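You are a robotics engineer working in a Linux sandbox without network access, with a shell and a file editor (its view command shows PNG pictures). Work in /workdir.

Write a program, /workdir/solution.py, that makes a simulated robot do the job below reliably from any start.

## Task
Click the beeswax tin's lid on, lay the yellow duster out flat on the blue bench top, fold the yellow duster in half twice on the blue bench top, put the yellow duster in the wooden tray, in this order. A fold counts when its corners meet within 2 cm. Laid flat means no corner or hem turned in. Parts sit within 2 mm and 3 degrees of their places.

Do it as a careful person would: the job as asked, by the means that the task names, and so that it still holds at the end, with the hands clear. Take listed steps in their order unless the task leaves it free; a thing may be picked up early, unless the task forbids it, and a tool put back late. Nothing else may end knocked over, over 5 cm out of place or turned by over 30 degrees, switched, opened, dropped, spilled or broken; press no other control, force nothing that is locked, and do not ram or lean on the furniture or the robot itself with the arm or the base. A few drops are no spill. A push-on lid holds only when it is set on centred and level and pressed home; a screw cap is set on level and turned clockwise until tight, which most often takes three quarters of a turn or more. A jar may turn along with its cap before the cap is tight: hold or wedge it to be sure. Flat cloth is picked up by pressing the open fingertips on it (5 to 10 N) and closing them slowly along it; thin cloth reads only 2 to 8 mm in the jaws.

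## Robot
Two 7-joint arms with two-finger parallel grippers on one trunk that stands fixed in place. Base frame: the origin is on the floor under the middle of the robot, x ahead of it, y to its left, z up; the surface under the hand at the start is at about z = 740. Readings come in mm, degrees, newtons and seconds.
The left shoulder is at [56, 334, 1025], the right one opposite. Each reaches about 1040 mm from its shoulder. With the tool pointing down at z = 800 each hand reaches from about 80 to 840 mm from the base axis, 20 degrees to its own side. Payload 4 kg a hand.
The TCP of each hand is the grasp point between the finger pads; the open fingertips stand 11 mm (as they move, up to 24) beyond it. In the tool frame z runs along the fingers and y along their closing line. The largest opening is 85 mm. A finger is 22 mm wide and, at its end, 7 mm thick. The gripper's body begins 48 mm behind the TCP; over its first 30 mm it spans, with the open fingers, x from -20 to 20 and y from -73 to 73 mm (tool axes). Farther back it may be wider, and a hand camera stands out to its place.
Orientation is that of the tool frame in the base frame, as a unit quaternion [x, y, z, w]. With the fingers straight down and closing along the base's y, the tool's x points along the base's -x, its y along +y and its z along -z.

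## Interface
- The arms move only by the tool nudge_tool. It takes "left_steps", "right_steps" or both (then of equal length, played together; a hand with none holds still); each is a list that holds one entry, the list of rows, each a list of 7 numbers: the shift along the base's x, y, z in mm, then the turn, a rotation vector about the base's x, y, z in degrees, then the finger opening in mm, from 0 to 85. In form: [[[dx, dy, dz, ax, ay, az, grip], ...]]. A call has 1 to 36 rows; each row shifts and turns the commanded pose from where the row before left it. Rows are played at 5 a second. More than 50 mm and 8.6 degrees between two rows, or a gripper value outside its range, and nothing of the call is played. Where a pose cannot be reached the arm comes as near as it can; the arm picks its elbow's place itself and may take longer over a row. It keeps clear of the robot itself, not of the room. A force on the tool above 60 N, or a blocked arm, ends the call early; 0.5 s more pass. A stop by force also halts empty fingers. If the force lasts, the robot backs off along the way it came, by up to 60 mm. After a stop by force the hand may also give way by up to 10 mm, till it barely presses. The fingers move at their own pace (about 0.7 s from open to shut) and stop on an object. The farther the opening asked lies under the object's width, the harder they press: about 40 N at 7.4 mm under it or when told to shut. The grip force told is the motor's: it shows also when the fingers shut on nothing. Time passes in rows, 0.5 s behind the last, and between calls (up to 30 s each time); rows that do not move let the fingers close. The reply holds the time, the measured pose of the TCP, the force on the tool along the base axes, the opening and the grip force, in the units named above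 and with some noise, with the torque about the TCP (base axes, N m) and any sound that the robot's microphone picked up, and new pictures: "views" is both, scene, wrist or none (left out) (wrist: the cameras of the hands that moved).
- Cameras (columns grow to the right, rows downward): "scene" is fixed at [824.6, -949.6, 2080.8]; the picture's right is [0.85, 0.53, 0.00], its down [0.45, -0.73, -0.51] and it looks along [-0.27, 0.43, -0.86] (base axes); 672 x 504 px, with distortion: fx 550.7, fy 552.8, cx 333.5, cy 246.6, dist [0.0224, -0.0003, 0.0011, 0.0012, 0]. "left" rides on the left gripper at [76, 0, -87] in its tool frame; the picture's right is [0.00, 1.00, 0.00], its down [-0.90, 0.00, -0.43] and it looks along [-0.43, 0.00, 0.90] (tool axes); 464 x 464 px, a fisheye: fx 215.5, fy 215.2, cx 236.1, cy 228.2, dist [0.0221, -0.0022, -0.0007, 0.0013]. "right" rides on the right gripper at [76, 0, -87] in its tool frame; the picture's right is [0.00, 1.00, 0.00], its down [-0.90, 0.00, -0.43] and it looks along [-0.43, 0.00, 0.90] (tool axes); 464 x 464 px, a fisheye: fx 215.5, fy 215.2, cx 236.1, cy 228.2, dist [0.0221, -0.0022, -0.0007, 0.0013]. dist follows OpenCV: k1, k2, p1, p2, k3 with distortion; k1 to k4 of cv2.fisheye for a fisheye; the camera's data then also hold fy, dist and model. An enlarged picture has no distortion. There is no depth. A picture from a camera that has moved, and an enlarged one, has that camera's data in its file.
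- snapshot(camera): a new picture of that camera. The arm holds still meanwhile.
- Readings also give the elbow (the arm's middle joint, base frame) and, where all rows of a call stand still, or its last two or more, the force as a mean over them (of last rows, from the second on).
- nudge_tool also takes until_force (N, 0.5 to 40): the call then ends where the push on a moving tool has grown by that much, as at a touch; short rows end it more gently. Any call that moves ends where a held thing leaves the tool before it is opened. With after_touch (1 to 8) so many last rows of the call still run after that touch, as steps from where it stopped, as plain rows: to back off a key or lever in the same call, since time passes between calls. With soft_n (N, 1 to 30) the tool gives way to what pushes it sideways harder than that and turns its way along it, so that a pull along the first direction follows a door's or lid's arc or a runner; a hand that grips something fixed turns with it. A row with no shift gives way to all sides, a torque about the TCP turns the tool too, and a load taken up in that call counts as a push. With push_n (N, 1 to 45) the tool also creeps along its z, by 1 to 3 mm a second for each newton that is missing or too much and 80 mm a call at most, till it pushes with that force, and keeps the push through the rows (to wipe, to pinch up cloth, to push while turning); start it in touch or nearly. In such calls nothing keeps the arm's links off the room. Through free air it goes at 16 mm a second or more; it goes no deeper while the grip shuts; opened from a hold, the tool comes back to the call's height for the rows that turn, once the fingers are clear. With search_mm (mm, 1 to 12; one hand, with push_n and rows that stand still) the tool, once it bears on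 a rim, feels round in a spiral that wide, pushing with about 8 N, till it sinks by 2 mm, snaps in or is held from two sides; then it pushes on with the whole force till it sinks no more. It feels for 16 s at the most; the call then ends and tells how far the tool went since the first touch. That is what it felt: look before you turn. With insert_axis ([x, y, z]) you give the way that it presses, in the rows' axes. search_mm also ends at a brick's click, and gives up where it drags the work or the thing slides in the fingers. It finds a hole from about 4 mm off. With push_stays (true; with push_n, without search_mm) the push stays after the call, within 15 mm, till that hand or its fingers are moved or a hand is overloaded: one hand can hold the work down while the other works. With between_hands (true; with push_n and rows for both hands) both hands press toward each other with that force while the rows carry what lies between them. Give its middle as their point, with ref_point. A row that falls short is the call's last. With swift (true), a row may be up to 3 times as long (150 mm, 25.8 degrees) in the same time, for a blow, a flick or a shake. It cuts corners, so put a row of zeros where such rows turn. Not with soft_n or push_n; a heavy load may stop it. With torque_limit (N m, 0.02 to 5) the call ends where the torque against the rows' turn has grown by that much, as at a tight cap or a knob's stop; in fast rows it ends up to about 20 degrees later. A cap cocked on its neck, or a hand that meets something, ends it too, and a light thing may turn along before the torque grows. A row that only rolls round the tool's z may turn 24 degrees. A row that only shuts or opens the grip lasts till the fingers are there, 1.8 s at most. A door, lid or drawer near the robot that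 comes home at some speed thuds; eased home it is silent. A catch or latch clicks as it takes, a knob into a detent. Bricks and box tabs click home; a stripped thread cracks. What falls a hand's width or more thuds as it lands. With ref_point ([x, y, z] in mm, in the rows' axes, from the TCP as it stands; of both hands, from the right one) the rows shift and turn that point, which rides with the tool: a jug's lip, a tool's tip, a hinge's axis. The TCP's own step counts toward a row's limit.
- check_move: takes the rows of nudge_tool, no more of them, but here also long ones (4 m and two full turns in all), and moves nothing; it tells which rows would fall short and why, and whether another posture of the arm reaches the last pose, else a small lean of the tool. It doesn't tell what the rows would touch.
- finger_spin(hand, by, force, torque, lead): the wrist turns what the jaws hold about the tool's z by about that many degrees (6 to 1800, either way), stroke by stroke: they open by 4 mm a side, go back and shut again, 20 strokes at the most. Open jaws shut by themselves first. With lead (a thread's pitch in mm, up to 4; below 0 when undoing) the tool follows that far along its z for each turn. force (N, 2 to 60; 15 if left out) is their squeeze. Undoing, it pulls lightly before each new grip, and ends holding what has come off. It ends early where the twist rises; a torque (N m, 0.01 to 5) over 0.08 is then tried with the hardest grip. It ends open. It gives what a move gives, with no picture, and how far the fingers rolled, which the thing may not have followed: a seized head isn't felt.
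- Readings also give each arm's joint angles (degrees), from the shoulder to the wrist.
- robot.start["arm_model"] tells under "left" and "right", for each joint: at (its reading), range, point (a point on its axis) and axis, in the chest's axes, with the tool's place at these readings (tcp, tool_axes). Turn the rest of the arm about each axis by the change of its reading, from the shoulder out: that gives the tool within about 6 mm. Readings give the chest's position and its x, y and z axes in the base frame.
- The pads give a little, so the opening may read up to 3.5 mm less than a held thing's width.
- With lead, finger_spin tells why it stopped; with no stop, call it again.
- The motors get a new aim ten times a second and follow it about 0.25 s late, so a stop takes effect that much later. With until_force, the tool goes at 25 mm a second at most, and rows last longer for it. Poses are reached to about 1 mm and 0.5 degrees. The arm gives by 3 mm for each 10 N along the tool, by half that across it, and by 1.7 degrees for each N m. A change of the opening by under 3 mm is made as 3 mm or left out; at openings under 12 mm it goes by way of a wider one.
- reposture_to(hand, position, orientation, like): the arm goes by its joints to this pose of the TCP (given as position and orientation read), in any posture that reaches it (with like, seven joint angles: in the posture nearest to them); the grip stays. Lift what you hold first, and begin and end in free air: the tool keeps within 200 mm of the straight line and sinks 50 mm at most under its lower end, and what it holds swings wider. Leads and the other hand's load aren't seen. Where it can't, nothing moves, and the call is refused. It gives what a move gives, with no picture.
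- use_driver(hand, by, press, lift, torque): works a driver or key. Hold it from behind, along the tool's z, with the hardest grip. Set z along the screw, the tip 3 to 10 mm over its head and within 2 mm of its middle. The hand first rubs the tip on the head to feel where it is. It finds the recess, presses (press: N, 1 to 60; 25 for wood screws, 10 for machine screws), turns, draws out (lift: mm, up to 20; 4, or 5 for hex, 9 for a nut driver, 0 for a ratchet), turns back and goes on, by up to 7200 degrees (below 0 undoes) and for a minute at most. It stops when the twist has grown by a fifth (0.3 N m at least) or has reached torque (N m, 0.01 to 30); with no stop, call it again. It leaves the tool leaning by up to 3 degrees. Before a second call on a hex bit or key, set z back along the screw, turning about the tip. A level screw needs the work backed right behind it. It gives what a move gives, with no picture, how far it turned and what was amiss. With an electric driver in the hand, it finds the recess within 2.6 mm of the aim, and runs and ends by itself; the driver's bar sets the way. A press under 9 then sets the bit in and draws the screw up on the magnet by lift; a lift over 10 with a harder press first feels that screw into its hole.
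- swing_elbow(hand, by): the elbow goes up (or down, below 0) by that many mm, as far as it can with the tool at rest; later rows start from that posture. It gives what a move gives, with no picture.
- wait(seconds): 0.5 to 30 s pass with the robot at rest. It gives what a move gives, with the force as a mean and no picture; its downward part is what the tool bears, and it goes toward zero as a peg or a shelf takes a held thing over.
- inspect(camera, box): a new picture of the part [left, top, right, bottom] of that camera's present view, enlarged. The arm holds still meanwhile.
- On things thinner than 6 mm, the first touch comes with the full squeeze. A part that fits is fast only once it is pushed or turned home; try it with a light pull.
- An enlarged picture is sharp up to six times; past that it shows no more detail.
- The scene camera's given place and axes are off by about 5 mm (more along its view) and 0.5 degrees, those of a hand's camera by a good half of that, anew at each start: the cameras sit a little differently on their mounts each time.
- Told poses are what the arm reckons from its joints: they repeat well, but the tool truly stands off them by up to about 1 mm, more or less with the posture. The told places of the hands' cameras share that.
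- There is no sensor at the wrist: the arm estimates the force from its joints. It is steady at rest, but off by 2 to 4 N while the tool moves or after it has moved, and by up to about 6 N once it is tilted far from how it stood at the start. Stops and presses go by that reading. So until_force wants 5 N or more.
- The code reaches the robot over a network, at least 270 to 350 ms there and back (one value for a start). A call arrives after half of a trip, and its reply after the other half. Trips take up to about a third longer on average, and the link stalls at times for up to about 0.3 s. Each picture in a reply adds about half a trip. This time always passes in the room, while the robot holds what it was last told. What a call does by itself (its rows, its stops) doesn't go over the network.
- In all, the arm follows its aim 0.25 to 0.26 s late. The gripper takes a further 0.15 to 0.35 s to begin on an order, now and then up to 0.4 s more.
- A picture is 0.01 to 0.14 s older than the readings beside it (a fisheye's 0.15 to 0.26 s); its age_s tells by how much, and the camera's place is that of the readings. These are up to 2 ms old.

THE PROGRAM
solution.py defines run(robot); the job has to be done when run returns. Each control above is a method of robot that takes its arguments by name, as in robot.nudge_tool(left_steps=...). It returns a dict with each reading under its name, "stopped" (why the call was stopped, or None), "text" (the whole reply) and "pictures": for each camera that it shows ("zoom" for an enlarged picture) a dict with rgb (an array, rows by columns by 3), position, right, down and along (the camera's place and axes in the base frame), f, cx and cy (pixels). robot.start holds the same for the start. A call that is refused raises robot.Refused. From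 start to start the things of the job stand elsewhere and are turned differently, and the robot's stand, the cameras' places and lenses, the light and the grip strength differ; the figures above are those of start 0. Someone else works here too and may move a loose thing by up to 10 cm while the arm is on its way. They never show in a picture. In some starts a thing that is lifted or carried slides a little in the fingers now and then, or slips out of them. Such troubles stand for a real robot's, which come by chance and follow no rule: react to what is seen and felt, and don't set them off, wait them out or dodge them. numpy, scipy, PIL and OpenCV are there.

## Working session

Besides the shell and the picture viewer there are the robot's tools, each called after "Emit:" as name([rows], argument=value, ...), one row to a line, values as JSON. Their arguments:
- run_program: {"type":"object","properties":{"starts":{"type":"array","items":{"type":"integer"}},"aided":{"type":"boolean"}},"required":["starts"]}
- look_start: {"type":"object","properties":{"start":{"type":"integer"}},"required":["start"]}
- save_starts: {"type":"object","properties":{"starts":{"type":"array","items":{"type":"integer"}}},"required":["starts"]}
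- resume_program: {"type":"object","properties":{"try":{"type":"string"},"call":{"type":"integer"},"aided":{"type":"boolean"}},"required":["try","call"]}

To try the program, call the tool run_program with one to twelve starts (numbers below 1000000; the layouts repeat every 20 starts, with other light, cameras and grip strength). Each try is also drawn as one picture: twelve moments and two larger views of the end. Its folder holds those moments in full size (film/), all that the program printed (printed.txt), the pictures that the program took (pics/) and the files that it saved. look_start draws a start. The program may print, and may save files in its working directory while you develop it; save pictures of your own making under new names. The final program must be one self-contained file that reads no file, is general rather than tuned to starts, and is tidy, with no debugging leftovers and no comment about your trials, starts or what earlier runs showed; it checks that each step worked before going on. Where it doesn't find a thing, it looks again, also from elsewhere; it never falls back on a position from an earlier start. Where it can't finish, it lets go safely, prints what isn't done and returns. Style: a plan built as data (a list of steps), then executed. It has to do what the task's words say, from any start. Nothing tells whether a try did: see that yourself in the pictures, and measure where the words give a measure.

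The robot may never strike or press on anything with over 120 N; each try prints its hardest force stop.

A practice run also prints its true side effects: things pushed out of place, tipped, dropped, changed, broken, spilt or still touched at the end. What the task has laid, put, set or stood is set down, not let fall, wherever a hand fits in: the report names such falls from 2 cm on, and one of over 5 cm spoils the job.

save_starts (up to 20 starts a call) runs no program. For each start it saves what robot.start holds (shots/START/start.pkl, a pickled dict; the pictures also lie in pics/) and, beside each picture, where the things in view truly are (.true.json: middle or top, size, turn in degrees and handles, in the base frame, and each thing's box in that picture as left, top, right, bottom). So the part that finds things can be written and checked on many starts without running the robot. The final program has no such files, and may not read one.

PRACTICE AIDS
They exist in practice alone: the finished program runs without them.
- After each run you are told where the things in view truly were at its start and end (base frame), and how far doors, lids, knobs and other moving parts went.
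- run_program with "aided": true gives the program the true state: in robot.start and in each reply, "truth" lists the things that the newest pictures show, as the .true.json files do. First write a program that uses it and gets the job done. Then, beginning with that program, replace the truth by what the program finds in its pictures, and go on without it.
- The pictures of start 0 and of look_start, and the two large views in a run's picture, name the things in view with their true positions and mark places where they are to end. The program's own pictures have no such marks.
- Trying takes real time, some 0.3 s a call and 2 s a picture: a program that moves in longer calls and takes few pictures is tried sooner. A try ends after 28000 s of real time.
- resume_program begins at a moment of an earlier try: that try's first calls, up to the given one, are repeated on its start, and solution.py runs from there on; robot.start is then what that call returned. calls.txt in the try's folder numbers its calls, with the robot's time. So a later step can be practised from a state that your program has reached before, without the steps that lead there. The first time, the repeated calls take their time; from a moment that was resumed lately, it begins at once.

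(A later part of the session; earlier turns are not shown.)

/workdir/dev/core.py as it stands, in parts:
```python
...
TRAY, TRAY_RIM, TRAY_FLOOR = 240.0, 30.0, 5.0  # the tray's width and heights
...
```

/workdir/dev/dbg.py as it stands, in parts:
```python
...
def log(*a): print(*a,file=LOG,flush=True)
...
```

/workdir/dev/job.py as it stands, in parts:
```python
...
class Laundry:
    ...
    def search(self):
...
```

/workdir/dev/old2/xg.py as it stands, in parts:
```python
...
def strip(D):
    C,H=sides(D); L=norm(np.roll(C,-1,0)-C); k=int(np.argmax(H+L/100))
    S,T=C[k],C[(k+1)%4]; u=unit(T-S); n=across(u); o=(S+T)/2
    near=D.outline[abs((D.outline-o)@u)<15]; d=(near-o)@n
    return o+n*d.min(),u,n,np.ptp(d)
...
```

```bash
cd /workdir/dev; python3 sm.py '042_start*' | cut -c1-170 | head -230
```

```text
===== 042_start0
 1 #52 t82 A0.22 h0.50 000 fl[60] s171,178,119,144 | o0.21 [83,131,77,96,67,178] => tip tn0 g4.1/40
 2 #72 t127 A0.27 h0.62 000 fl[36] s274,161,206,97 | o0.27 [36,294,134,140,266,169] => hem165 tn24 g4.3/40 4.8/12
 3 #89 t158 A0.37 h0.66 000 fl[14] s130,226,300,152 | o0.35 [30,186,230,273,174,302] => tip tn36 g4.8/21
 4 #107 t194 A0.40 h0.38 000 fl[] s296,126,254,154 | o0.38 [27,274,12,275,268,283] => tip^ tn-19 g6.0/19
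 5 #123 t227 A0.40 h0.34 000 fl[55,36] s331,97,316,109 | o0.39 [29,256,30,306,278,283] => tip tn42 g3.2/16
 6 #139 t262 A0.64 h0.77 000 fl[] s325,176,333,217 | o0.62 [218,291,162,329,181,449] => hem285 tn-23 g2.0/40 2.4/40
 7 #156 t294 A0.96 h0.91 000 fl[] s311,320,330,322 | o0.92 [323,330,322,313,451,460] => hem285 tn0 g2.4/18 2.4/40
 8 #175 t333 A1.00 h1.00 000 fl[] s338,333,336,293 | o0.97 [296,336,336,335,471,450] => hem273 tn2 g3.2/40 2.4/40
 9 #193 t378 A1.01 h1.00 000 fl[] s335,328,329,308 | o0.97 [320,328,330,335,467,461] => hem281 tn-3 g2.8/15 2.4/40
10 #211 t417 A0.91 h1.00 000 fl[] s336,283,326,303 | o0.88 [303,329,286,336,442,447] => hem289 tn-2 g2.8/10 2.4/39
11 #228 t450 A0.93 h0.90 000 fl[] s330,317,334,291 | o0.89 [293,335,320,326,447,455] => hem285 tn-4 g2.4/40 2.4/40
12 #247 t488 A0.95 h0.99 000 fl[] s337,292,330,322 | o0.92 [323,332,296,338,455,456] => hem270 tn-91 g2.4/40 2.4/40
13 #266 t534 A0.98 h1.00 000 fl[] s333,329,323,297 | o0.94 [324,337,334,300,451,464] => hem279 tn-2 g2.4/40 2.4/40
14 #284 t574 A0.97 h1.00 000 fl[] s330,320,326,300 | o0.93 [330,324,334,303,453,461] => hem282 tn87 g2.4/40 2.4/40
15 #302 t611 A0.85 h0.89 000 fl[] s335,267,334,286 | o0.83 [301,336,269,320,443,426] => hem289 tn1 g2.4/40 2.4/40
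16 #321 t650 A1.01 h1.00 100 fl[] s334,326,331,320 | o0.97 [319,335,330,336,471,462] => two^ tn-0 g2.4/40 4.1/10
17 #344 t700 A0.53 h0.63 000 fl[41,27,18] s320,145,336,181 | o0.49 [41,324,19,324,342,306] => hem285 tn2 g2.4/40 3.2/12
18 #361 t734 A0.51 h0.60 000 fl[14] s343,112,258,259 | o0.49 [226,309,46,309,345,300] => tip^ tn-93 g8.8/38
19 #377 t768 A0.35 h0.62 000 fl[30,30,20,19] s301,60,316,171 | o0.35 [55,302,39,259,290,275] => hem262 tn-2 g2.4/39 4.1/25
20 #394 t801 A0.57 h0.86 000 fl[64,28,11] s329,298,132,204 | o0.55 [318,329,37,303,330,294] => hem265 tn-59 g2.4/10 2.8/11
21 #410 t838 A0.91 h0.90 000 fl[] s326,298,319,303 | o0.87 [323,304,328,297,450,435] => hem285 tn-3 g2.4/40 2.4/40
22 #427 t872 A1.02 h1.00 100 fl[] s329,323,330,333 | o0.98 [334,335,332,326,475,463] => two^ tn1 g3.2/40 3.2/40
23 #451 t913 A0.48 h0.68 010 fl[10] s339,144,346,150 | o0.47 [336,5,333,11,340,329] TWO => two^ tn-91 g6.9/17 3.2/40
24 #472 t954 A0.27 h0.54 001 fl[21] s150,164,164,184 | o0.26 [31,5,12,26,35,9] => tip^ tn-85 g11.2/39
   IN TRAY | o0.26 [15,3,16,27,17,16]
===== 042_start1
 1 #49 t77 A0.24 h0.47 000 fl[43] s201,167,132,164 | o0.22 [114,174,68,120,89,222] => tip tn-5 g9.6/43
 2 #67 t114 A0.28 h0.49 000 fl[43] s286,26,282,95 | o0.27 [146,267,87,178,131,292] => tip tn-40 g9.0/43
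 3 #85 t148 A0.29 h0.40 000 fl[32] s263,174,164,95 | o0.28 [153,260,69,90,121,205] => tip tn14 g2.6/43
 4 #101 t181 A0.59 h0.70 000 fl[14] s319,98,328,192 | o0.57 [320,276,150,132,171,398] => hem193 tn21 g6.1/32 2.9/10
 5 #117 t212 A0.84 h0.96 000 fl[] s293,302,321,233 | o0.79 [319,296,276,228,426,358] => hem258 tn-4 g2.9/14 2.9/10
 6 #133 t243 A1.01 h0.96 100 fl[] s333,335,326,317 | o0.95 [320,330,333,318,467,453] => two^ tn1 g3.2/43 2.9/43
 7 #155 t278 A0.53 h0.70 000 fl[41] s333,163,322,166 | o0.51 [334,31,333,33,344,326] => hem289 tn-1 g2.9/43 2.9/42
 8 #177 t319 A0.42 h0.66 000 fl[16] s353,134,344,112 | o0.39 [320,29,329,31,332,318] => hem249 tn4 g2.9/43 10.2/36
 9 #195 t354 A0.92 h0.81 000 fl[] s317,299,328,298 | o0.86 [324,279,318,292,434,425] => hem281 tn-7 g2.6/43 2.6/42
10 #213 t391 A0.97 h0.95 000 fl[] s334,304,326,314 | o0.93 [323,304,337,315,461,444] => hem293 tn-7 g2.6/43 2.9/14
11 #231 t428 A0.98 h1.00 000 fl[] s333,298,335,323 | o0.93 [333,296,332,323,455,453] => hem293 tn4 g2.6/42 2.6/43
12 #249 t462 A0.98 h0.94 000 fl[] s337,319,311,326 | o0.93 [308,320,337,328,467,446] => hem293 tn-1 g2.6/43 2.6/43
13 #268 t499 A0.94 h0.87 000 fl[] s314,312,334,324 | o0.89 [333,309,315,324,458,447] => hem289 tn3 g2.9/10 2.6/43
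14 #286 t536 A0.91 h0.96 000 fl[] s337,311,315,295 | o0.87 [313,310,336,296,449,439] => hem277 tn94 g6.4/16 2.6/43
15 #304 t576 A0.99 h0.82 000 fl[] s318,334,334,322 | o0.94 [325,332,334,317,463,462] => hem289 tn2 g2.6/43 2.9/10
16 #322 t612 A0.94 h0.95 000 fl[] s335,299,331,309 | o0.91 [308,328,299,334,452,446] => hem289 tn-0 g2.6/17 2.6/44
17 #340 t647 A1.02 h0.89 000 fl[] s328,334,338,332 | o0.97 [328,334,333,327,469,466] => hem289 tn-1 g2.6/43 2.6/43
18 #358 t683 A1.04 h1.00 100 fl[] s338,332,331,325 | o0.99 [322,330,331,336,467,467] => two^ tn2 g2.6/43 3.2/44
19 #380 t719 A0.51 h0.68 010 fl[] s339,143,348,164 | o0.49 [5,335,5,337,337,335] SLANT => tip^ tn-90 g3.8/12
20 #398 t754 A0.27 h0.54 001 fl[] s166,150,162,170 | o0.26 [9,2,2,11,9,3] => tip^ tn-99 g6.1/14
   IN TRAY | o0.23 [4,6,6,6,9,2]
===== 042_start2
 1 #48 t75 A0.22 h0.41 000 fl[56,25] s191,174,99,175 | o0.21 [89,160,88,132,94,218] => tip tn-66 g4.3/28
 2 #66 t109 A0.59 h0.46 000 fl[] s250,302,317,150 | o0.55 [276,280,182,162,28,402] => tip^ tn7 g2.3/28
 3 #84 t144 A0.56 h0.55 000 fl[100,36] s254,128,304,218 | o0.53 [56,136,166,232,85,266] => tip tn-50 g3.2/28
 4 #104 t184 A0.31 h0.61 000 fl[57] s221,129,260,130 | o0.3 [143,64,110,300,194,171] => tip tn35 g4.1/20
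 5 #120 t218 A0.57 h0.53 000 fl[108] s233,165,328,187 | o0.53 [94,147,243,293,55,369] => tip tn10 g4.1/28
 6 #138 t256 A0.50 h0.73 000 fl[17] s303,183,329,84 | o0.48 [236,243,139,171,150,362] => tip^ tn4 g3.2/28
 7 #156 t292 A0.50 h0.65 000 fl[83,30] s252,288,60,361 | o0.47 [225,263,246,122,147,328] => hem209 tn25 g6.1/10 2.3/27
 8 #172 t323 A0.55 h0.82 000 fl[55,51] s249,320,203,245 | o0.54 [201,324,248,241,300,403] => tip tn-104 g2.0/28
 9 #191 t362 A0.34 h0.50 000 fl[48] s299,34,319,79 | o0.32 [251,122,68,309,325,89] => tip tn150 g5.5/18
10 #209 t398 A0.27 h0.45 000 fl[66,37,35] s195,198,129,200 | o0.26 [194,178,185,269,193,88] => tip tn2 g2.9/12
11 #225 t432 A0.36 h0.62 000 fl[41,34,19] s347,93,368,38 | o0.35 [285,156,113,307,378,45] => tip tn-26 g8.1/21
12 #241 t466 A0.38 h0.63 000 fl[38,26,26,14] s334,120,390,34 | o0.38 [298,140,116,305,400,32] => tip tn-8 g2.0/28
13 #259 t505 A0.36 h0.34 000 fl[63] s312,49,359,138 | o0.35 [76,266,284,71,285,19] => tip tn-120 g4.1/10
14 #274 t542 A0.25 h0.73 000 fl[37,23,22,19] s200,179,172,98 | o0.24 [193,212,100,103,190,192] => tip tn125 g13.6/17
15 #289 t575 A0.30 h0.72 000 fl[34,29,12] s256,76,296,57 | o0.29 [125,83,79,257,189,162] => tip tn40 g7.5/23
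16 #305 t606 A0.38 h0.45 000 fl[30] s53,356,129,312 | o0.37 [222,123,70,260,314,117] => tip tn131 g3.5/11
17 #321 t639 A0.37 h0.34 000 fl[30,15] s344,163,264,90 | o0.37 [119,243,91,272,362,154] => tip tn-26 g5.2/14
18 #337 t675 A0.30 h0.29 000 fl[31,23] s375,51,354,80 | o0.3 [127,250,146,231,376,106] => tip tn-25 g3.5/28
19 #357 t718 A0.32 h0.27 000 fl[28,20] s360,42,361,80 | o0.32 [143,226,115,259,369,117] => tip tn-20 g2.3/28
20 #375 t757 A0.35 h0.50 000 fl[35] s398,79,346,91 | o0.33 [150,242,116,277,391,127] => tip tn42 g2.0/27
21 #393 t795 A0.42 h0.71 000 fl[17,11] s385,66,381,46 | o0.41 [323,106,204,218,412,142] => tip^ tn-1 g4.3/13
22 #409 t828 A0.54 h0.73 000 fl[94,86,28] s280,131,326,245 | o0.51 [245,320,249,128,373,181] => hem277 tn-41 g2.9/28 2.9/28
23 #428 t867 A0.95 h0.80 000 fl[] s327,318,317,312 | o0.91 [318,310,327,326,463,443] => hem271 tn93 g2.9/28 2.3/28
24 #447 t902 A0.83 h0.97 000 fl[] s318,263,325,295 | o0.8 [319,296,327,262,425,428]
===== 042_start3
 1 #47 t76 A0.23 h0.51 000 fl[45,15] s170,170,106,196 | o0.22 [84,197,62,153,127,233] => tip tn97 g3.9/26
 2 #65 t111 A0.48 h0.44 000 fl[90] s319,167,361,83 | o0.44 [273,302,119,136,35,403] => tip tn-40 g2.8/26
 3 #83 t149 A0.39 h0.40 000 fl[] s369,69,268,222 | o0.37 [208,218,208,170,358,58] => tip tn-25 g3.9/15
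 4 #99 t180 A0.59 h0.42 000 fl[] s366,145,348,85 | o0.55 [243,181,186,252,407,23] => tip^ tn1 g2.3/26
 5 #117 t217 A0.42 h0.60 000 fl[68,41,38] s360,81,372,55 | o0.39 [135,193,228,110,318,36] => tip tn-31 g2.3/26
 6 #135 t255 A0.42 h0.31 000 fl[34] s306,80,397,107 | o0.4 [251,126,229,148,369,108] => tip tn-13 g3.7/10
 7 #151 t288 A0.41 h0.27 000 fl[32] s326,75,392,91 | o0.39 [229,137,220,145,360,89] => tip tn-23 g3.2/25
 8 #171 t326 A0.31 h0.30 000 fl[28,20] s306,67,303,93 | o0.3 [173,128,218,84,285,130] => tip tn-93 g10.3/24
 9 #187 t360 A0.40 h0.61 000 fl[26] s408,31,422,14 | o0.38 [244,215,297,207,416,87] => tip^ tn-59 g3.2/21
10 #205 t399 A0.34 h0.51 000 fl[21,19] s365,54,351,38 | o0.33 [128,213,187,147,320,26] => tip tn-43 g6.0/15
11 #223 t434 A0.32 h0.50 000 fl[25] s351,67,341,17 | o0.31 [136,220,169,219,355,103] => tip tn98 g4.8/14
12 #239 t468 A0.42 h0.45 000 fl[22] s322,81,258,212 | o0.39 [40,255,167,221,289,182] => tip^ tn-23 g2.8/25
13 #255 t501 A0.45 h0.61 000 fl[71,15] s322,52,354,142 | o0.43 [98,283,202,174,340,175] => tip tn23 g2.3/25
14 #273 t536 A0.48 h0.62 000 fl[] s437,123,387,27 | o0.46 [305,163,248,209,450,136] => tip^ tn3 g3.2/10
15 #289 t570 A0.43 h0.50 000 fl[64] s355,233,317,50 | o0.41 [142,243,286,191,362,88] => tip tn19 g2.1/26
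16 #307 t607 A0.31 h0.63 000 fl[37,28,13] s410,49,389,18 | o0.3 [297,196,211,203,411,128] => tip tn2 g6.4/11
17 #323 t638 A0.38 h0.45 000 fl[75,25] s392,193,295,38 | o0.37 [211,222,292,153,399,72] => tip tn21 g2.1/26
18 #339 t670 A0.37 h0.80 000 fl[] s382,160,254,126 | o0.37 [255,132,194,214,379,65] => tip tn-63 g9.2/22
19 #355 t701 A0.41 h0.53 000 fl[29] s439,90,362,55 | o0.39 [178,262,208,230,427,113] => tip tn13 g4.8/11
20 #371 t734 A0.44 h0.57 000 fl[24,21,20] s428,38,454,26 | o0.42 [262,276,278,239,448,24] => tip tn-25 g3.2/25
21 #389 t771 A0.31 h0.52 000 fl[22,20] s426,148,339,35 | o0.3 [226,217,223,211,432,29] => tip tn16 g4.4/11
22 #405 t804 A0.31 h0.51 000 fl[15] s324,44,406,138 | o0.32 [276,176,172,276,446,19] => tip tn15 g8.1/23
23 #421 t835 A0.39 h0.55 000 fl[23] s343,156,301,105 | o0.37 [240,159,207,212,398,90] => tip tn1 g3.2/26
24 #439 t872 A0.34 h0.51 000 fl[19] s366,25,419,116 | o0.33 [226,185,202,209,404,17] => tip tn8 g4.8/11
25 #455 t903 A0.43 h0.70 000 fl[54,28] s388,79,415,22 | o0.42 [193,225,303,111,413,90]
===== 042_start4
 !the lid slid in the jaws
 1 #68 t103 A0.23 h0.60 000 fl[52] s201,164,126,149 | o0.21 [112,167,74,136,89,229] => tip tn101 g6.4/22
 2 #84 t136 A0.63 h0.68 000 fl[] s95,314,297,345 | o0.59 [162,305,313,236,192,383] => hem280 tn60 g2.5/37 2.5/37
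 3 #102 t172 A1.04 h1.00 100 fl[] s339,341,334,318 | o0.98 [334,315,335,335,465,468] => two^ tn-1 g2.5/37 2.8/37
 4 #126 t213 A0.53 h0.68 010 fl[14,11] s338,151,340,162 | o0.51 [334,16,338,15,345,327] TWO => two^ tn-91 g3.9/32 3.9/37
 5 #147 t255 A0.27 h0.53 001 fl[] s163,164,162,173 | o0.26 [25,19,6,7,10,23] => hem113 tn-86 g6.4/13 8.4/32
 6 #162 t289 A0.28 h0.58 000 fl[] s187,141,158,162 | o0.27 [153,54,128,2,128,153] => hem117 tn3 g4.8/37 8.1/35
 7 #177 t323 A0.27 h0.53 000 fl[] s178,123,165,165 | o0.26 [157,55,136,5,138,153] => hem117 tn-95 g7.6/16 2.5/36 !an arm fell short of its goal
 8 #199 t361 A0.53 h0.59 000 fl[] s195,308,167,296 | o0.5 [308,168,126,206,304,234] => tip^ tn38 g2.5/10 !an arm fell short of its goal
===== 042_start8
 1 #50 t78 A0.23 h0.55 000 fl[52,26,13] s196,167,125,170 | o0.22 [112,156,105,133,74,242] => tip tn-10 g2.7/26
 2 #68 t116 A0.30 h0.52 000 fl[27,14,11] s258,126,278,99 | o0.28 [114,261,134,180,281,129] => tip tn42 g2.3/26
 3 #88 t154 A0.46 h0.37 000 fl[] s350,74,331,164 | o0.42 [101,212,144,251,309,155] => tip^ tn52 g2.7/26
 4 #104 t186 A0.42 h0.78 000 fl[61,42,34] s310,76,312,81 | o0.39 [135,133,187,200,154,287] => hem113 tn-51 g11.0/25 8.4/26
 5 #120 t220 A0.39 h0.85 000 fl[73] s101,276,202,267 | o0.37 [135,198,162,269,108,347] => tip tn53 g2.3/25
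 6 #137 t253 A0.61 h0.65 000 fl[] s342,277,293,94 | o0.57 [239,65,264,275,248,315] => tip^ tn8 g2.3/26
 7 #155 t290 A0.46 h0.71 000 fl[33] s336,89,362,89 | o0.42 [202,65,256,116,142,315] => tip tn64 g2.7/25
 8 #173 t326 A0.47 h0.63 000 fl[] s342,92,276,130 | o0.43 [203,219,150,221,73,321] => tip^ tn-20 g5.7/15
 9 #189 t355 A0.41 h0.26 000 fl[88,47,11] s292,54,312,163 | o0.38 [119,60,231,120,123,238] => tip tn-2 g5.3/13
10 #205 t386 A0.48 h0.31 000 fl[68] s220,147,262,226 | o0.44 [120,70,231,176,68,293] => tip tn-5 g11.8/25
11 #221 t418 A0.40 h0.48 000 fl[41,17] s354,50,334,142 | o0.38 [91,180,244,250,125,341] => tip tn93 g2.3/10
12 #237 t450 A0.52 h0.52 000 fl[] s422,71,395,93 | o0.5 [188,303,249,215,459,120] => tip^ tn8 g12.2/19
13 #253 t481 A0.50 h0.40 000 fl[85,66] s436,31,412,65 | o0.47 [265,203,214,214,425,82] => tip tn-1 g3.0/26
14 #271 t516 A0.52 h0.48 000 fl[17,14] s402,169,332,65 | o0.48 [210,255,312,150,434,168] => tip^ tn3 g2.3/26
15 #289 t551 A0.41 h0.90 000 fl[43,37,34,32] s356,74,375,55 | o0.38 [295,89,172,277,382,119] => tip tn-43 g2.3/26
16 #305 t584 A0.49 h0.49 000 fl[16] s366,107,362,116 | o0.45 [230,177,237,167,90,395] => tip^ tn-3 g2.7/26
17 #323 t617 A0.58 h0.62 000 fl[108,33] s270,316,57,305 | o0.54 [218,258,222,94,139,276] => tip tn-73 g2.3/26
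18 #341 t653 A0.42 h0.57 000 fl[37,21,15] s393,48,391,40 | o0.4 [173,216,271,149,382,127] => tip tn-108 g2.3/26
19 #359 t692 A0.33 h0.56 000 fl[63,50,50,47,29,16] s310,172,242,121 | o0.32 [226,106,190,147,292,95] => tip tn24 g6.8/4
20 #379 t737 A0.41 h0.63 000 fl[] s354,26,292,202 | o0.39 [89,227,286,162,283,98] => tip^ tn-19 g4.9/16
21 #396 t772 A0.41 h0.48 000 fl[32,23] s358,115,306,51 | o0.39 [105,202,170,95,264,84] => tip tn10 g4.6/25
22 #412 t805 A0.44 h0.50 000 fl[31,24] s413,56,407,13 | o0.42 [195,250,238,194,388,16] => tip tn-29 g4.2/15
23 #428 t836 A0.48 h0.89 000 fl[50] s449,76,396,35 | o0.46 [179,279,317,181,441,171] => hem273 tn16 g2.3/26 3.0/26
24 #443 t865 A0.94 h1.00 000 fl[] s323,271,318,317 | o0.89 [309,312,296,271,460,373] => hem237 tn6 g2.3/26 2.3/26
25 #461 t901 A0.92 h0.88 000 fl[] s330,271,321,290 | o0.85 [300,292,311,272,446,382]
===== 042_start10
 1 #49 t76 A0.23 h0.49 000 fl[59,55] s190,172,115,135 | o0.21 [102,159,60,75,79,175] => tip tn-50 g8.7/17
 2 #67 t110 A0.30 h0.41 000 fl[27] s198,108,276,156 | o0.28 [54,215,88,90,169,143] => tip tn40 g9.3/13
 3 #85 t143 A0.29 h0.50 000 fl[29] s295,136,264,29 | o0.28 [30,264,69,203,248,224] => tip tn27 g2.9/19
 4 #103 t179 A0.56 h0.43 000 fl[] s300,86,388,218 | o0.52 [145,243,176,246,99,383] => tip^ tn-10 g2.9/20
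 5 #121 t212 A0.58 h0.43 000 fl[97] s327,330,138,231 | o0.55 [176,157,248,214,34,353] => hem117 tn70 g2.3/20 0.0/16 !the pinch did not take the cloth well
 6 #138 t240 A0.58 h0.44 000 fl[94] s327,330,132,236 | o0.54 [177,158,249,214,35,356] => hem189 tn70 g2.3/20 3.2/20
 7 #156 t276 A0.85 h0.73 000 fl[68] s246,333,278,335 | o0.8 [330,171,301,232,342,401] => hem281 tn-89 g2.3/20 2.3/20
 8 #174 t315 A0.94 h1.00 000 fl[] s329,285,333,313 | o0.89 [327,310,326,287,446,439] => hem285 tn-6 g2.3/20 2.3/20
 9 #191 t350 A0.95 h0.97 000 fl[] s322,290,334,334 | o0.91 [331,330,320,290,467,430] => hem289 tn10 g2.3/20 2.3/20
10 #209 t386 A1.02 h1.00 000 fl[] s334,300,338,338 | o0.97 [334,335,331,302,458,463] => hem293 tn-94 g2.3/20 2.3/20
11 #225 t421 A1.03 h1.00 100 fl[] s334,330,330,330 | o0.97 [326,325,327,334,463,466] => two^ tn1 g2.9/20 3.5/19
12 #249 t461 A0.51 h0.68 010 fl[] s339,148,344,166 | o0.48 [5,337,6,334,336,335] SLANT => tip^ tn89 g3.5/20
13 #267 t497 A0.28 h0.54 000 fl[35] s162,181,158,163 | o0.27 [39,12,33,45,32,24] => hem117 tn107 g3.5/20 4.1/10
14 #283 t531 A0.69 h0.86 000 fl[] s225,312,176,325 | o0.65 [173,221,313,255,252,397] => hem279 tn79 g2.3/19 2.3/20
15 #301 t568 A0.97 h1.00 000 fl[] s335,303,333,306 | o0.92 [331,301,333,304,452,447] => hem289 tn3 g2.3/20 2.9/19
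16 #318 t601 A1.05 h0.98 000 fl[12] s336,334,332,330 | o0.98 [323,325,332,330,465,461] => hem289 tn-1 g2.3/16 2.3/17
17 #337 t640 A0.98 h1.00 000 fl[] s338,307,334,312 | o0.94 [334,303,332,313,455,453] => hem293 tn2 g2.3/19 2.3/20
18 #354 t673 A1.03 h1.00 100 fl[] s334,330,331,328 | o0.98 [330,327,332,326,462,468] !the hands cannot get at the duster
===== 042_start11
 !stopped in row 6 (left hand): the held t !the tin or its lid is not where it was s LEFT !stopped in row 4 (left hand): the held t
 1 #97 t146 A0.24 h0.46 000 fl[27,25,20] s191,142,119,181 | o0.22 [98,206,76,156,128,242] => tip tn106 g5.5/18
 2 #113 t181 A0.40 h0.40 000 fl[72] s388,97,357,29 | o0.37 [250,305,96,150,57,400] => hem133 tn17 g3.5/13 8.2/17
 3 #129 t215 A0.67 h0.71 000 fl[] s304,206,304,223 | o0.63 [222,300,201,302,376,359] => hem193 tn-26 g3.1/14 2.3/42
 4 #146 t247 A0.91 h0.77 000 fl[] s276,323,300,301 | o0.86 [270,290,318,258,410,392] => hem281 tn-88 g2.3/41 2.3/42
 5 #164 t281 A1.04 h1.00 100 fl[] s329,323,330,333 | o0.98 [326,316,330,331,471,451] => two^ tn-3 g3.1/42 2.3/42
 6 #188 t322 A0.52 h0.68 000 fl[] s341,168,338,143 | o0.5 [334,7,334,6,340,328] => hem293 tn0 g4.7/41 4.7/42
 7 #205 t353 A0.37 h0.64 000 fl[] s334,110,343,110 | o0.36 [329,8,331,8,336,324] => tip tn-4 g10.9/37
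 8 #221 t388 A0.35 h0.61 000 fl[67,16,12] s330,104,326,82 | o0.32 [156,21,332,164,172,318] => hem269 tn-3 g2.3/17 2.7/41
 9 #240 t422 A0.41 h0.69 000 fl[28,19] s331,91,278,191 | o0.39 [200,46,318,184,224,276] => tip^ tn-101 g3.1/39
10 #256 t456 A0.42 h0.86 000 fl[37] s385,16,340,134 | o0.4 [234,139,179,224,369,110] => tip tn1 g2.3/42
11 #274 t493 A0.44 h0.59 000 fl[38] s404,39,418,64 | o0.43 [157,279,266,231,436,123] => tip tn-2 g2.7/10
12 #290 t528 A0.42 h0.41 000 fl[32] s424,60,417,41 | o0.4 [180,268,223,231,448,63] => tip tn-3 g8.6/42
13 #306 t561 A0.42 h0.42 000 fl[32] s427,59,415,39 | o0.41 [181,265,226,230,446,66] => tip tn-28 g10.9/42
14 #322 t595 A0.53 h0.48 000 fl[19] s425,67,383,42 | o0.51 [148,273,243,189,421,56] => tip^ tn36 g2.3/42
15 #340 t633 A0.42 h0.58 000 fl[58,37] s401,58,379,13 | o0.4 [86,295,297,103,364,25] => tip tn-55 g3.1/42
16 #357 t674 A0.29 h0.38 000 fl[] s184,107,221,234 | o0.27 [218,229,194,169,186,49] => tip tn23 g2.3/42
17 #375 t712 A0.46 h0.61 000 fl[46,36] s412,80,373,41 | o0.43 [262,163,203,222,417,85] => tip tn-121 g2.3/15
18 #391 t747 A0.52 h0.80 000 fl[61] s382,80,428,59 | o0.5 [203,294,265,182,443,139] => tip tn-57 g2.3/42
19 #409 t786 A0.50 h0.69 000 fl[50] s395,16,433,124 | o0.48 [274,181,205,306,453,102] => tip tn-6 g2.3/14
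20 #425 t820 A0.44 h0.60 000 fl[62] s431,48,377,78 | o0.42 [270,162,205,227,430,56] => tip tn-16 g2.3/16
21 #441 t852 A0.48 h0.72 000 fl[47] s402,67,446,41 | o0.46 [200,318,247,206,452,120] => tip tn6 g2.7/42
22 #459 t892 A0.42 h0.52 000 fl[30] s421,35,402,92 | o0.4 [286,149,196,253,435,75] => tip tn-24 g2.3/42
23 #477 t930 A0.41 h0.69 000 fl[56,10] s382,71,382,55 | o0.39 [222,197,116,322,418,105]
===== 042_start13
 1 #54 t87 A0.22 h0.48 000 fl[58] s161,154,125,129 | o0.2 [114,144,97,94,84,200] => tip tn-15 g10.0/38
 2 #70 t120 A0.44 h0.60 000 fl[77,27] s384,48,408,69 | o0.42 [184,245,321,97,413,89] => hem289 tn7 g10.7/39 3.0/39
 3 #87 t156 A0.71 h0.99 000 fl[45,19] s334,160,366,265 | o0.67 [335,247,320,191,428,352] => hem293 tn-17 g2.2/39 2.2/39
 4 #104 t191 A1.01 h0.98 000 fl[] s333,332,334,301 | o0.96 [330,316,330,332,469,454] => hem285 tn-5 g2.2/32 2.2/39
 5 #121 t228 A1.03 h1.00 100 fl[] s338,332,334,315 | o0.98 [338,311,333,336,460,472] => two^ tn-1 g3.0/38 2.2/38
 6 #145 t275 A0.53 h0.67 010 fl[11] s337,164,337,152 | o0.51 [336,11,338,6,332,342] SLANT => tip^ tn90 g3.3/39
 7 #165 t316 A0.27 h0.56 001 fl[15] s172,167,159,149 | o0.26 [13,8,34,37,11,29] => hem113 tn85 g8.5/33 4.4/23
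 8 #178 t355 A0.32 h0.53 000 fl[] s175,138,260,114 | o0.31 [218,131,101,18,114,212] => tip tn-48 g2.2/39
 9 #196 t391 A0.49 h0.55 000 fl[] s392,63,389,30 | o0.47 [162,169,305,267,142,422] => tip^ tn0 g3.0/39
10 #214 t430 A0.47 h0.67 000 fl[19,19] s216,272,361,113 | o0.45 [207,275,273,147,158,328] => hem213 tn110 g1.9/39 2.2/39
11 #233 t474 A0.73 h0.72 000 fl[85] s236,333,247,293 | o0.69 [145,327,213,263,325,356] => hem289 tn91 g1.9/38 3.0/10
12 #251 t514 A0.97 h1.00 000 fl[] s337,292,320,314 | o0.92 [295,320,315,334,454,441] => hem289 tn-3 g2.2/39 2.2/38
13 #268 t549 A1.05 h1.00 100 fl[] s334,333,334,329 | o0.99 [329,329,327,334,469,464] => two^ tn-1 g2.2/39 3.7/16
14 #290 t586 A0.51 h0.67 010 fl[] s339,157,346,167 | o0.48 [5,334,4,337,339,332] TWO => two^ tn-89 g3.7/39 3.7/39
15 #309 t625 A0.27 h0.54 001 fl[] s165,170,162,167 | o0.25 [8,9,10,12,3,18] => tip^ tn-90 g6.7/32
   IN TRAY | o0.24 [26,4,4,24,23,4]
===== 042_start14
 1 #51 t80 A0.23 h0.52 000 fl[57] s179,161,116,164 | o0.22 [101,164,64,80,85,179] => tip tn15 g6.8/21
 2 #66 t116 A0.22 h0.57 000 fl[23,21] s171,70,244,123 | o0.22 [102,236,105,89,191,160] => tip tn-64 g3.5/34
 3 #82 t149 A0.43 h0.44 000 fl[] s241,152,272,186 | o0.4 [59,223,180,283,177,297] => tip^ tn59 g10.0/28
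 4 #98 t182 A0.43 h0.71 000 fl[60,42,14] s356,90,288,117 | o0.42 [112,206,125,154,261,150] => hem185 tn11 g2.4/34 8.1/14
 5 #118 t220 A0.49 h0.67 000 fl[29,18] s325,181,330,91 | o0.47 [164,304,318,67,338,215] => hem281 tn18 g2.4/34 2.4/34
 6 #135 t255 A0.84 h0.97 000 fl[] s317,312,295,268 | o0.8 [310,241,314,314,432,400] => hem266 tn-6 g2.4/28 2.4/34
 7 #153 t291 A0.99 h1.00 000 fl[] s333,299,331,319 | o0.96 [332,321,334,302,454,459] => hem289 tn-8 g2.4/34 2.4/34
 8 #171 t329 A0.98 h1.00 000 fl[] s334,292,335,328 | o0.94 [335,329,333,292,469,441] => hem285 tn-79 g2.4/29 2.4/34
 9 #189 t366 A1.02 h1.00 100 fl[] s335,331,329,316 | o0.97 [329,326,317,336,455,470] => two^ tn3 g11.9/32 3.2/34 !the pinch did not take the cloth well
10 #208 t401 A0.92 h1.00 000 fl[] s330,282,329,292 | o0.88 [282,327,292,331,434,439] => hem281 tn6 g2.7/34 2.4/34
11 #226 t438 A1.04 h1.00 100 fl[] s337,328,336,330 | o0.99 [328,333,333,337,470,472] => two^ tn-0 g2.4/34 3.2/34
12 #250 t479 A0.51 h0.68 010 fl[] s338,145,346,164 | o0.49 [5,337,2,337,338,336] ONE => tip^ tn90 g4.1/34
13 #270 t522 A0.27 h0.54 001 fl[] s167,170,169,162 | o0.26 [15,2,3,14,15,4] => hem117 tn90 g1.9/34 6.5/18
14 #285 t558 A0.30 h0.85 000 fl[] s215,153,195,137 | o0.29 [232,26,15,267,254,36] => tip tn-55 g5.1/10
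15 #300 t593 A0.32 h0.71 000 fl[] s249,168,157,132 | o0.31 [236,21,21,252,234,18] => tip tn-15 g1.9/34
16 #318 t631 A0.47 h0.66 000 fl[] s391,104,414,38 | o0.46 [268,184,248,249,448,137] => hem233 tn25 g2.4/30 6.5/18
17 #337 t668 A0.55 h0.56 000 fl[] s313,159,258,271 | o0.53 [287,112,171,271,327,241] => hem185 tn24 g2.7/34 2.4/34
18 #354 t704 A0.84 h0.73 000 fl[] s312,313,244,303 | o0.79 [316,290,181,299,313,432] => hem282 tn94 g2.4/34 2.4/16
19 #373 t742 A0.96 h1.00 000 fl[] s328,307,329,300 | o0.92 [305,333,300,326,460,434] => hem285 tn-4 g2.4/34 2.4/34
20 #393 t782 A0.99 h1.00 000 fl[] s332,318,329,308 | o0.95 [321,329,310,330,468,444] => hem285 tn-5 g2.4/34 2.4/34
21 #410 t817 A1.04 h1.00 100 fl[] s335,331,335,335 | o0.98 [331,333,333,333,478,463] => two^ tn-0 g2.7/11 3.2/33
22 #434 t858 A0.51 h0.68 010 fl[] s339,145,347,167 | o0.49 [7,336,13,335,342,329] SLANT => tip^ tn89 g4.3/34
23 #452 t894 A0.27 h0.53 001 fl[] s163,173,167,166 | o0.26 [14,6,12,18,11,12] => tip^ tn-90 g8.9/32
   IN TRAY | o0.25 [20,6,22,35,14,18]
===== 042_start18
 1 #48 t76 A0.22 h0.58 000 fl[53,15] s187,147,129,116 | o0.21 [123,158,63,66,73,180] => tip tn-20 g5.6/23
 2 #66 t112 A0.30 h0.85 000 fl[55,15,13] s274,44,302,101 | o0.29 [91,251,181,153,317,129] => tip tn-10 g2.4/31
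 3 #84 t149 A0.27 h0.27 000 fl[34] s317,38,320,94 | o0.26 [241,29,67,311,244,77] => tip tn38 g2.8/31
 4 #100 t185 A0.46 h0.75 000 fl[] s322,228,345,57 | o0.44 [133,231,325,201,198,331] => hem285 tn25 g3.1/15 2.4/32
 5 #117 t219 A0.96 h1.00 000 fl[] s326,302,333,316 | o0.92 [329,302,326,318,449,453] => hem289 tn-1 g2.4/32 2.4/32
 6 #138 t264 A0.95 h1.00 000 fl[] s331,309,334,295 | o0.91 [334,308,335,298,452,451] => hem289 tn2 g2.4/31 2.4/32
 7 #156 t299 A0.97 h0.99 000 fl[] s330,303,334,324 | o0.93 [335,305,333,324,461,457] => hem289 tn1 g2.4/32 2.4/32
 8 #175 t337 A0.94 h1.00 000 fl[] s334,297,333,296 | o0.9 [334,301,337,298,451,448] => hem285 tn-2 g2.4/32 2.8/14
```

```bash
cd /workdir/dev; cat > st.py <<'E'
import sys,re,glob,ast,numpy as np
def go(r):
    mode=None; tag=None
    for l in open(f'/workdir/runs/{r}/log.txt'):
        if 'SEEN' in l:
            tag='look'; once=' once 1' in l; twice='twice 1' in l; n=re.search(r'x(\d+)',l)[1]
            show=mode is not None or once
            mode='f2' if once else 'tw' if twice else None
            if twice: show=True
        elif 'VARIANT' in l: print('  ',l.strip())
        elif 'SPY' in l: tag=l.split()[1]; show=mode is not None
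        elif 'IN TRAY' in l: tag='tray'; show=True
        elif 'CARRY' in l and mode: print('  ',l.strip()[:200])
        elif 'cloth [[' in l and show:
            c=np.array(ast.literal_eval(l.split('cloth ')[1].split(' top')[0]),float); d=l.split('DIST')[1].strip()
            m=c.mean(0); print(r[4:],n,tag.ljust(6),m.round(),' '.join(str(list(map(int,x))).replace(' ','') for x in (c-m).round()),d.replace(' ',''))
for a in sys.argv[1:]:
    for d in sorted(glob.glob(f'/workdir/runs/{a}'),key=lambda d:int(d.split('start')[-1])): go(d.split('/')[-1])
E
python3 st.py '042_start*' | grep -v "CARRY over False" | cut -c1-190
```

```text
start0 023 look   [ 458. -158.  744.] [0,-171,-2] [2,165,-3] [-2,169,-2] [0,-164,6] [336,5,333,11,340,329]
   VARIANT two
   CARRY over True turn -91 width 0 left bite [ 494.6 -158.3] az 91 yaw 1 lean [32.   0.5] -> [500.  -85.5 760.1] yaw -90; right bite [ 583.6 -156.9] az 91 yaw 1 lean [-2. -0.] -> [ 500.  -1
start0 023 pinch  [ 468. -160.  742.] [6,-142,0] [-8,133,-2] [-6,135,0] [6,-126,2] [275,3,261,16,277,259]
start0 023 way4   [300. -60. 781.] [-8,-15,-17] [10,9,2] [14,10,7] [-16,-3,8] [36,6,33,29,41,30]
start0 023 way9   [374. -51. 744.] [-18,-14,-2] [6,6,0] [10,8,-2] [4,0,5] [31,5,12,27,36,8]
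start0 023 end    [372. -52. 744.] [-18,-14,-2] [5,6,0] [10,8,-2] [3,0,4] [31,5,12,26,35,9]
start0 024 look   [372. -52. 744.] [-18,-14,-2] [5,6,0] [10,8,-2] [3,0,4] [31,5,12,26,35,9]
start0 024 tray   [372. -52. 744.] [-18,-14,-2] [5,6,0] [10,8,-2] [3,0,4] [31,5,12,26,35,9]
   CARRY over True turn -85 width 0 right bite [ 468.2 -132.4] az 179 yaw 89 lean [0. 0.] -> [ 392.5 -506.9  759. ] yaw 4;
start0 024 pinch  [371. -46. 744.] [-18,-12,-2] [5,6,0] [9,8,-2] [3,-2,4] [30,5,13,24,34,10]
start0 024 part   [ 432. -291.  777.] [-10,-4,-8] [4,-5,-3] [4,-6,-5] [2,14,16] [14,2,29,32,13,27]
start0 024 way4   [ 449. -312.  748.] [-9,9,-7] [1,-4,-4] [6,-8,-6] [3,4,17] [17,7,26,27,23,23]
start0 024 way6   [ 460. -386.  753.] [-10,9,3] [1,1,-3] [4,2,-4] [6,-12,4] [15,3,16,26,17,16]
start0 024 end    [ 460. -386.  753.] [-10,10,2] [1,1,-3] [4,2,-4] [6,-12,4] [15,3,16,27,17,16]
start0 024 tray   [ 460. -386.  753.] [-10,10,2] [1,1,-3] [4,2,-4] [6,-12,4] [15,3,16,27,17,16]
start1 019 look   [438.  29. 742.] [-1,169,4] [-1,167,-2] [4,-168,-2] [-1,-168,0] [5,335,5,337,337,335]
   VARIANT slant
   CARRY over True turn -90 width 0 left bite [503.9  28.5] az 90 yaw -0 lean [-30.    0.1] -> [510.  -60.  759.7] yaw -90;
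start1 019 pinch  [441.  28. 742.] [-1,137,4] [-1,135,-2] [4,-137,-2] [-1,-136,0] [5,272,5,273,274,271]
start1 019 way4   [408.   0. 777.] [18,3,1] [0,0,-3] [-6,0,-1] [-12,-3,3] [19,5,8,30,23,13]
start1 019 way9   [372.  -6. 744.] [4,5,-3] [0,-1,-1] [-2,0,1] [-2,-3,2] [8,2,3,12,9,4]
start1 019 end    [371.  -6. 744.] [5,4,-3] [-1,-2,-1] [-1,0,1] [-2,-2,2] [9,2,2,11,9,3]
start1 020 look   [371.  -6. 744.] [5,4,-3] [-1,-2,-1] [-1,0,1] [-2,-2,2] [9,2,2,11,9,3]
start1 020 tray   [371.  -6. 744.] [5,4,-3] [-1,-2,-1] [-1,0,1] [-2,-2,2] [9,2,2,11,9,3]
   CARRY over True turn -99 width 0 right bite [470.4 -70.9] az -175 yaw 95 lean [-0.  0.] -> [ 481.2 -350.9  759. ] yaw -4;
start1 020 pinch  [372.   1. 744.] [5,4,-3] [-1,-1,-1] [-1,0,1] [-3,-2,2] [8,2,3,11,8,4]
start1 020 part   [ 565. -167.  790.] [-5,-10,-8] [-1,2,-2] [5,3,4] [2,6,4] [14,9,4,21,20,8]
start1 020 way4   [ 567. -191.  747.] [-3,-7,-5] [-2,3,0] [3,1,4] [1,3,2] [11,7,3,13,13,4]
start1 020 way6   [ 563. -254.  749.] [-3,1,-3] [-1,0,0] [3,-3,1] [0,2,2] [4,5,6,6,8,3]
start1 020 end    [ 563. -254.  749.] [-3,2,-3] [-1,0,0] [3,-4,1] [0,2,2] [4,6,6,6,9,2]
start1 020 tray   [ 563. -254.  749.] [-3,2,-3] [-1,0,0] [3,-4,1] [0,2,2] [4,6,6,6,9,2]
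start4 004 look   [374. -34. 744.] [10,-172,0] [-2,162,6] [-6,174,-4] [-2,-164,-4] [334,16,338,15,345,327]
   VARIANT two
   CARRY over True turn -91 width 0 left bite [403.8 -34.1] az 91 yaw 1 lean [30.   0.7] -> [500.   -8.5 759.7] yaw -90; right bite [506.8 -31.8] az 91 yaw 1 lean [0. 0.] -> [ 500.  -111.5  
start4 004 pinch  [376. -37. 744.] [9,-133,0] [-2,116,7] [-4,141,-3] [-2,-124,-3] [249,27,265,15,274,240]
start4 004 way4   [321.  26. 788.] [-19,-2,-2] [12,0,11] [4,7,-4] [2,-6,-4] [34,18,13,21,25,19]
start4 004 way9   [380.  32. 743.] [-8,-4,6] [17,2,-2] [-2,3,-2] [-7,-2,-2] [27,19,7,8,12,24]
start4 004 end    [382.  33. 743.] [-7,-3,5] [16,2,-2] [-3,3,-2] [-7,-1,-2] [25,19,6,7,10,23]
start4 005 look   [382.  33. 743.] [-7,-3,5] [16,2,-2] [-3,3,-2] [-7,-1,-2] [25,19,6,7,10,23]
start4 006 look   [614.  -1. 742.] [56,40,2] [-53,-67,0] [-60,-13,0] [56,40,0] [153,54,128,2,128,153]
start10 012 look   [429. -32. 743.] [-2,-167,2] [0,-168,-2] [2,169,-2] [-1,167,3] [5,337,6,334,336,335]
   VARIANT slant
   CARRY over True turn 89 width 0 right bite [493.1 -31.3] az 91 yaw 1 lean [-30.   -0.3] -> [500.  -60.  759.7] yaw 90;
start10 012 pinch  [434. -30. 743.] [-6,-138,2] [-2,-144,-2] [6,142,-2] [2,140,3] [8,285,6,279,280,284]
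start10 012 way4   [ 337. -106.  764.] [23,-16,11] [-2,0,-11] [0,-4,-10] [-20,20,10] [37,5,38,56,33,35]
start10 012 way9   [ 351. -110.  746.] [17,-20,-5] [-11,4,4] [-11,-6,-1] [4,22,1] [39,12,33,45,32,24]
start10 012 end    [ 351. -110.  746.] [17,-20,-5] [-11,4,4] [-11,-6,-1] [4,22,1] [39,12,33,45,32,24]
start10 013 look   [ 351. -110.  746.] [17,-20,-5] [-11,4,4] [-11,-6,-1] [4,22,1] [39,12,33,45,32,24]
start13 006 look   [478. -18. 742.] [0,-166,0] [5,170,2] [-5,166,-2] [1,-172,-2] [336,11,338,6,332,342]
   VARIANT slant
   CARRY over True turn 90 width 0 right bite [564.3 -18.4] az 90 yaw 0 lean [30.   0.1] -> [610.  -60.  759.7] yaw 90;
start13 006 pinch  [473. -14. 742.] [-7,-126,0] [12,132,2] [1,126,-2] [-7,-132,-2] [258,13,259,7,252,265]
start13 006 way4   [ 501. -132.  780.] [19,-5,9] [-17,-1,4] [-14,-6,1] [13,11,-13] [37,7,35,28,34,37]
start13 006 way9   [ 483. -148.  742.] [12,-5,-2] [1,-5,4] [3,-10,-2] [-15,19,-2] [13,8,34,36,10,29]
start13 006 end    [ 483. -148.  742.] [12,-6,-2] [1,-4,4] [2,-10,-2] [-15,20,-2] [13,8,34,37,11,29]
start13 007 look   [ 483. -148.  742.] [12,-6,-2] [1,-4,4] [2,-10,-2] [-15,20,-2] [13,8,34,37,11,29]
start13 008 look   [660.  -0. 742.] [-76,32,-1] [101,-94,2] [37,20,-1] [-61,42,-1] [218,131,101,18,114,212]
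start13 014 look   [480. -19. 742.] [-1,-170,1] [0,-165,-1] [2,169,-1] [-1,167,0] [5,334,4,337,339,332]
   VARIANT two
   CARRY over True turn -89 width 0 left bite [513.5 -20.1] az 89 yaw -1 lean [30.  -0.3] -> [610.  -13.  759.7] yaw -90; right bite [607.5 -21. ] az 89 yaw -1 lean [ 0. -0.] -> [ 610. -107.
start13 014 pinch  [482. -20. 743.] [-2,-134,-1] [-2,-129,-2] [4,136,-2] [-1,128,4] [5,265,11,262,270,257]
start13 014 way4   [512.  28. 786.] [-16,3,2] [0,-6,-4] [4,3,-2] [12,0,5] [19,10,11,27,19,15]
start13 014 way9   [482.  25. 742.] [-2,2,2] [-6,-5,0] [0,2,0] [9,2,-2] [8,9,9,11,3,17]
start13 014 end    [482.  25. 742.] [-2,2,2] [-6,-5,0] [0,1,0] [10,2,-2] [8,9,10,12,3,18]
start13 015 look   [482.  25. 742.] [-2,2,2] [-6,-5,0] [0,1,0] [10,2,-2] [8,9,10,12,3,18]
start13 015 tray   [482.  25. 742.] [-2,2,2] [-6,-5,0] [0,1,0] [10,2,-2] [8,9,10,12,3,18]
   CARRY over True turn -90 width 0 right bite [570.3 -60.8] az -178 yaw 92 lean [-0.  0.] -> [ 577.8 -484.   759. ] yaw 2;
start13 015 pinch  [477.  22. 742.] [-3,2,2] [-6,-6,0] [0,2,0] [9,2,-2] [8,9,9,12,4,17]
start13 015 part   [ 643. -284.  780.] [6,20,14] [-4,-2,-4] [1,-6,-6] [-4,-10,-6] [30,7,6,37,33,8]
start13 015 way4   [ 659. -320.  746.] [14,4,16] [-6,2,-4] [-2,-2,-6] [-6,-4,-6] [28,5,5,30,27,6]
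start13 015 way6   [ 664. -382.  747.] [13,-12,-1] [-6,4,2] [-2,4,0] [-5,2,-1] [25,4,4,23,22,4]
start13 015 end    [ 664. -382.  747.] [14,-12,-1] [-6,4,2] [-2,4,0] [-5,2,-1] [26,4,4,24,23,4]
start13 015 tray   [ 664. -382.  747.] [14,-12,-1] [-6,4,2] [-2,4,0] [-5,2,-1] [26,4,4,24,23,4]
start14 012 look   [428. -60. 742.] [-2,-169,3] [0,-168,-1] [1,169,-1] [0,168,0] [5,337,2,337,338,336]
   VARIANT one
   CARRY over True turn 90 width 0 right bite [504.9 -60.5] az 90 yaw 0 lean [0. 0.] -> [560. -60. 754.] yaw 90;
start14 012 pinch  [431. -57. 742.] [-5,-136,2] [-4,-135,-1] [6,137,-1] [4,135,0] [3,272,3,271,273,270]
start14 012 way4   [ 456. -129.  778.] [20,-3,2] [-6,0,-1] [-8,2,-3] [-8,0,1] [26,3,4,28,29,3]
start14 012 way9   [ 430. -141.  743.] [7,-8,-2] [-1,4,-1] [-3,3,1] [-3,1,3] [14,3,3,14,15,5]
start14 012 end    [ 430. -141.  744.] [7,-8,-2] [-1,4,0] [-3,3,0] [-2,1,2] [15,2,3,14,15,4]
start14 013 look   [ 430. -141.  744.] [7,-8,-2] [-1,4,0] [-3,3,0] [-2,1,2] [15,2,3,14,15,4]
start14 014 look   [682. -83. 742.] [-131,135,0] [25,-37,0] [51,-42,0] [55,-56,2] [232,26,15,267,254,36]
start14 022 look   [429. -61. 744.] [-1,-171,-1] [1,-165,-3] [-2,171,-3] [1,164,7] [7,336,13,335,342,329]
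   VARIANT slant
   CARRY over True turn 89 width 0 right bite [497.5 -61.5] az 91 yaw 1 lean [-30.   -0.4] -> [560.  -60.  759.7] yaw 90;
start14 022 pinch  [436. -64. 744.] [-4,-140,-1] [-2,-136,-3] [0,142,-3] [6,134,7] [5,277,14,273,281,269]
start14 022 way4   [ 447. -132.  779.] [13,-10,4] [10,7,-3] [-6,-2,-4] [-17,5,2] [19,18,14,34,22,28]
start14 022 way9   [ 430. -130.  746.] [6,-8,-5] [-2,4,-3] [-4,-2,-1] [0,4,8] [14,7,11,19,12,11]
start14 022 end    [ 430. -130.  746.] [5,-7,-5] [-2,5,-3] [-3,-1,-1] [1,4,9] [14,6,12,18,11,12]
start14 023 look   [ 430. -130.  746.] [5,-7,-5] [-2,5,-3] [-3,-1,-1] [1,4,9] [14,6,12,18,11,12]
start14 023 tray   [ 430. -130.  746.] [5,-7,-5] [-2,5,-3] [-3,-1,-1] [1,4,9] [14,6,12,18,11,12]
   CARRY over True turn -90 width 0 right bite [528.7 -53.5] az -180 yaw 90 lean [-0.  0.] -> [ 519. -447.  759.] yaw 0;
start14 023 pinch  [ 429. -126.  746.] [5,-8,-5] [-2,4,-3] [-4,-1,-1] [2,5,9] [14,6,13,19,12,13]
start14 023 part   [ 442. -230.  783.] [-6,-8,-8] [6,-6,-2] [-4,3,2] [4,12,8] [13,14,14,27,15,21]
start14 023 way4   [ 434. -274.  756.] [-16,-10,-4] [4,-2,-6] [-2,2,0] [14,10,10] [23,10,22,39,18,23]
start14 023 way6   [ 434. -346.  752.] [-16,-4,-6] [4,2,-2] [-2,0,-2] [14,0,10] [20,6,21,34,14,17]
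start14 023 end    [ 433. -345.  752.] [-16,-3,-6] [3,2,-3] [-3,0,-2] [15,1,10] [20,6,22,35,14,18]
start14 023 tray   [ 433. -345.  752.] [-16,-3,-6] [3,2,-3] [-3,0,-2] [15,1,10] [20,6,22,35,14,18]
start18 024 look   [ 414. -169.  742.] [2,161,-1] [6,-174,-1] [-13,-159,0] [5,173,1] [335,24,332,13,320,347]
   VARIANT slant
   CARRY over True turn -89 width 0 right bite [ 478.7 -170. ] az 89 yaw -1 lean [-30.    0.6] -> [ 470.  -100.   759.7] yaw -90;
start18 024 pinch  [ 408. -164.  742.] [7,125,-1] [0,-138,-1] [-16,-119,-1] [9,133,2] [263,25,253,9,245,271]
start18 024 way4   [363. -34. 786.] [5,-16,-12] [-16,-8,-13] [-12,24,24] [22,0,1] [22,49,48,27,56,41]
start18 024 way9   [338. -36. 742.] [-6,-12,1] [-14,-16,1] [16,24,-1] [4,3,-1] [8,49,24,19,42,26]
start18 024 end    [338. -36. 742.] [-6,-12,1] [-13,-16,1] [15,24,-1] [5,3,-1] [8,49,23,19,42,26]
start18 025 look   [338. -36. 742.] [-6,-12,1] [-13,-16,1] [15,24,-1] [5,3,-1] [8,49,23,19,42,26]
start19 005 look   [ 571. -102.  742.] [0,-172,-2] [0,-162,0] [7,170,2] [-7,163,-2] [10,332,16,335,342,325]
   VARIANT slant
   CARRY over True turn -89 width 0 right bite [657.6 -99.8] az 89 yaw -1 lean [30.  -0.3] -> [600.  -60.  759.7] yaw -90;
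start19 005 pinch  [ 577. -105.  742.] [5,-146,-1] [5,-131,1] [6,130,2] [-16,147,-1] [15,261,28,294,276,279]
start19 005 way4   [486.   8. 771.] [-7,2,-15] [-6,10,13] [14,-8,16] [-1,-4,-14] [29,27,34,9,39,30]
start19 005 way9   [467.  22. 742.] [-14,8,-1] [14,14,-1] [15,-24,3] [-14,2,-1] [29,38,39,6,43,30]
start19 005 end    [467.  23. 742.] [-14,8,-1] [13,14,-1] [15,-24,3] [-14,2,-1] [28,38,39,6,43,30]
start19 006 look   [467.  23. 742.] [-14,8,-1] [13,14,-1] [15,-24,3] [-14,2,-1] [28,38,39,6,43,30]
```

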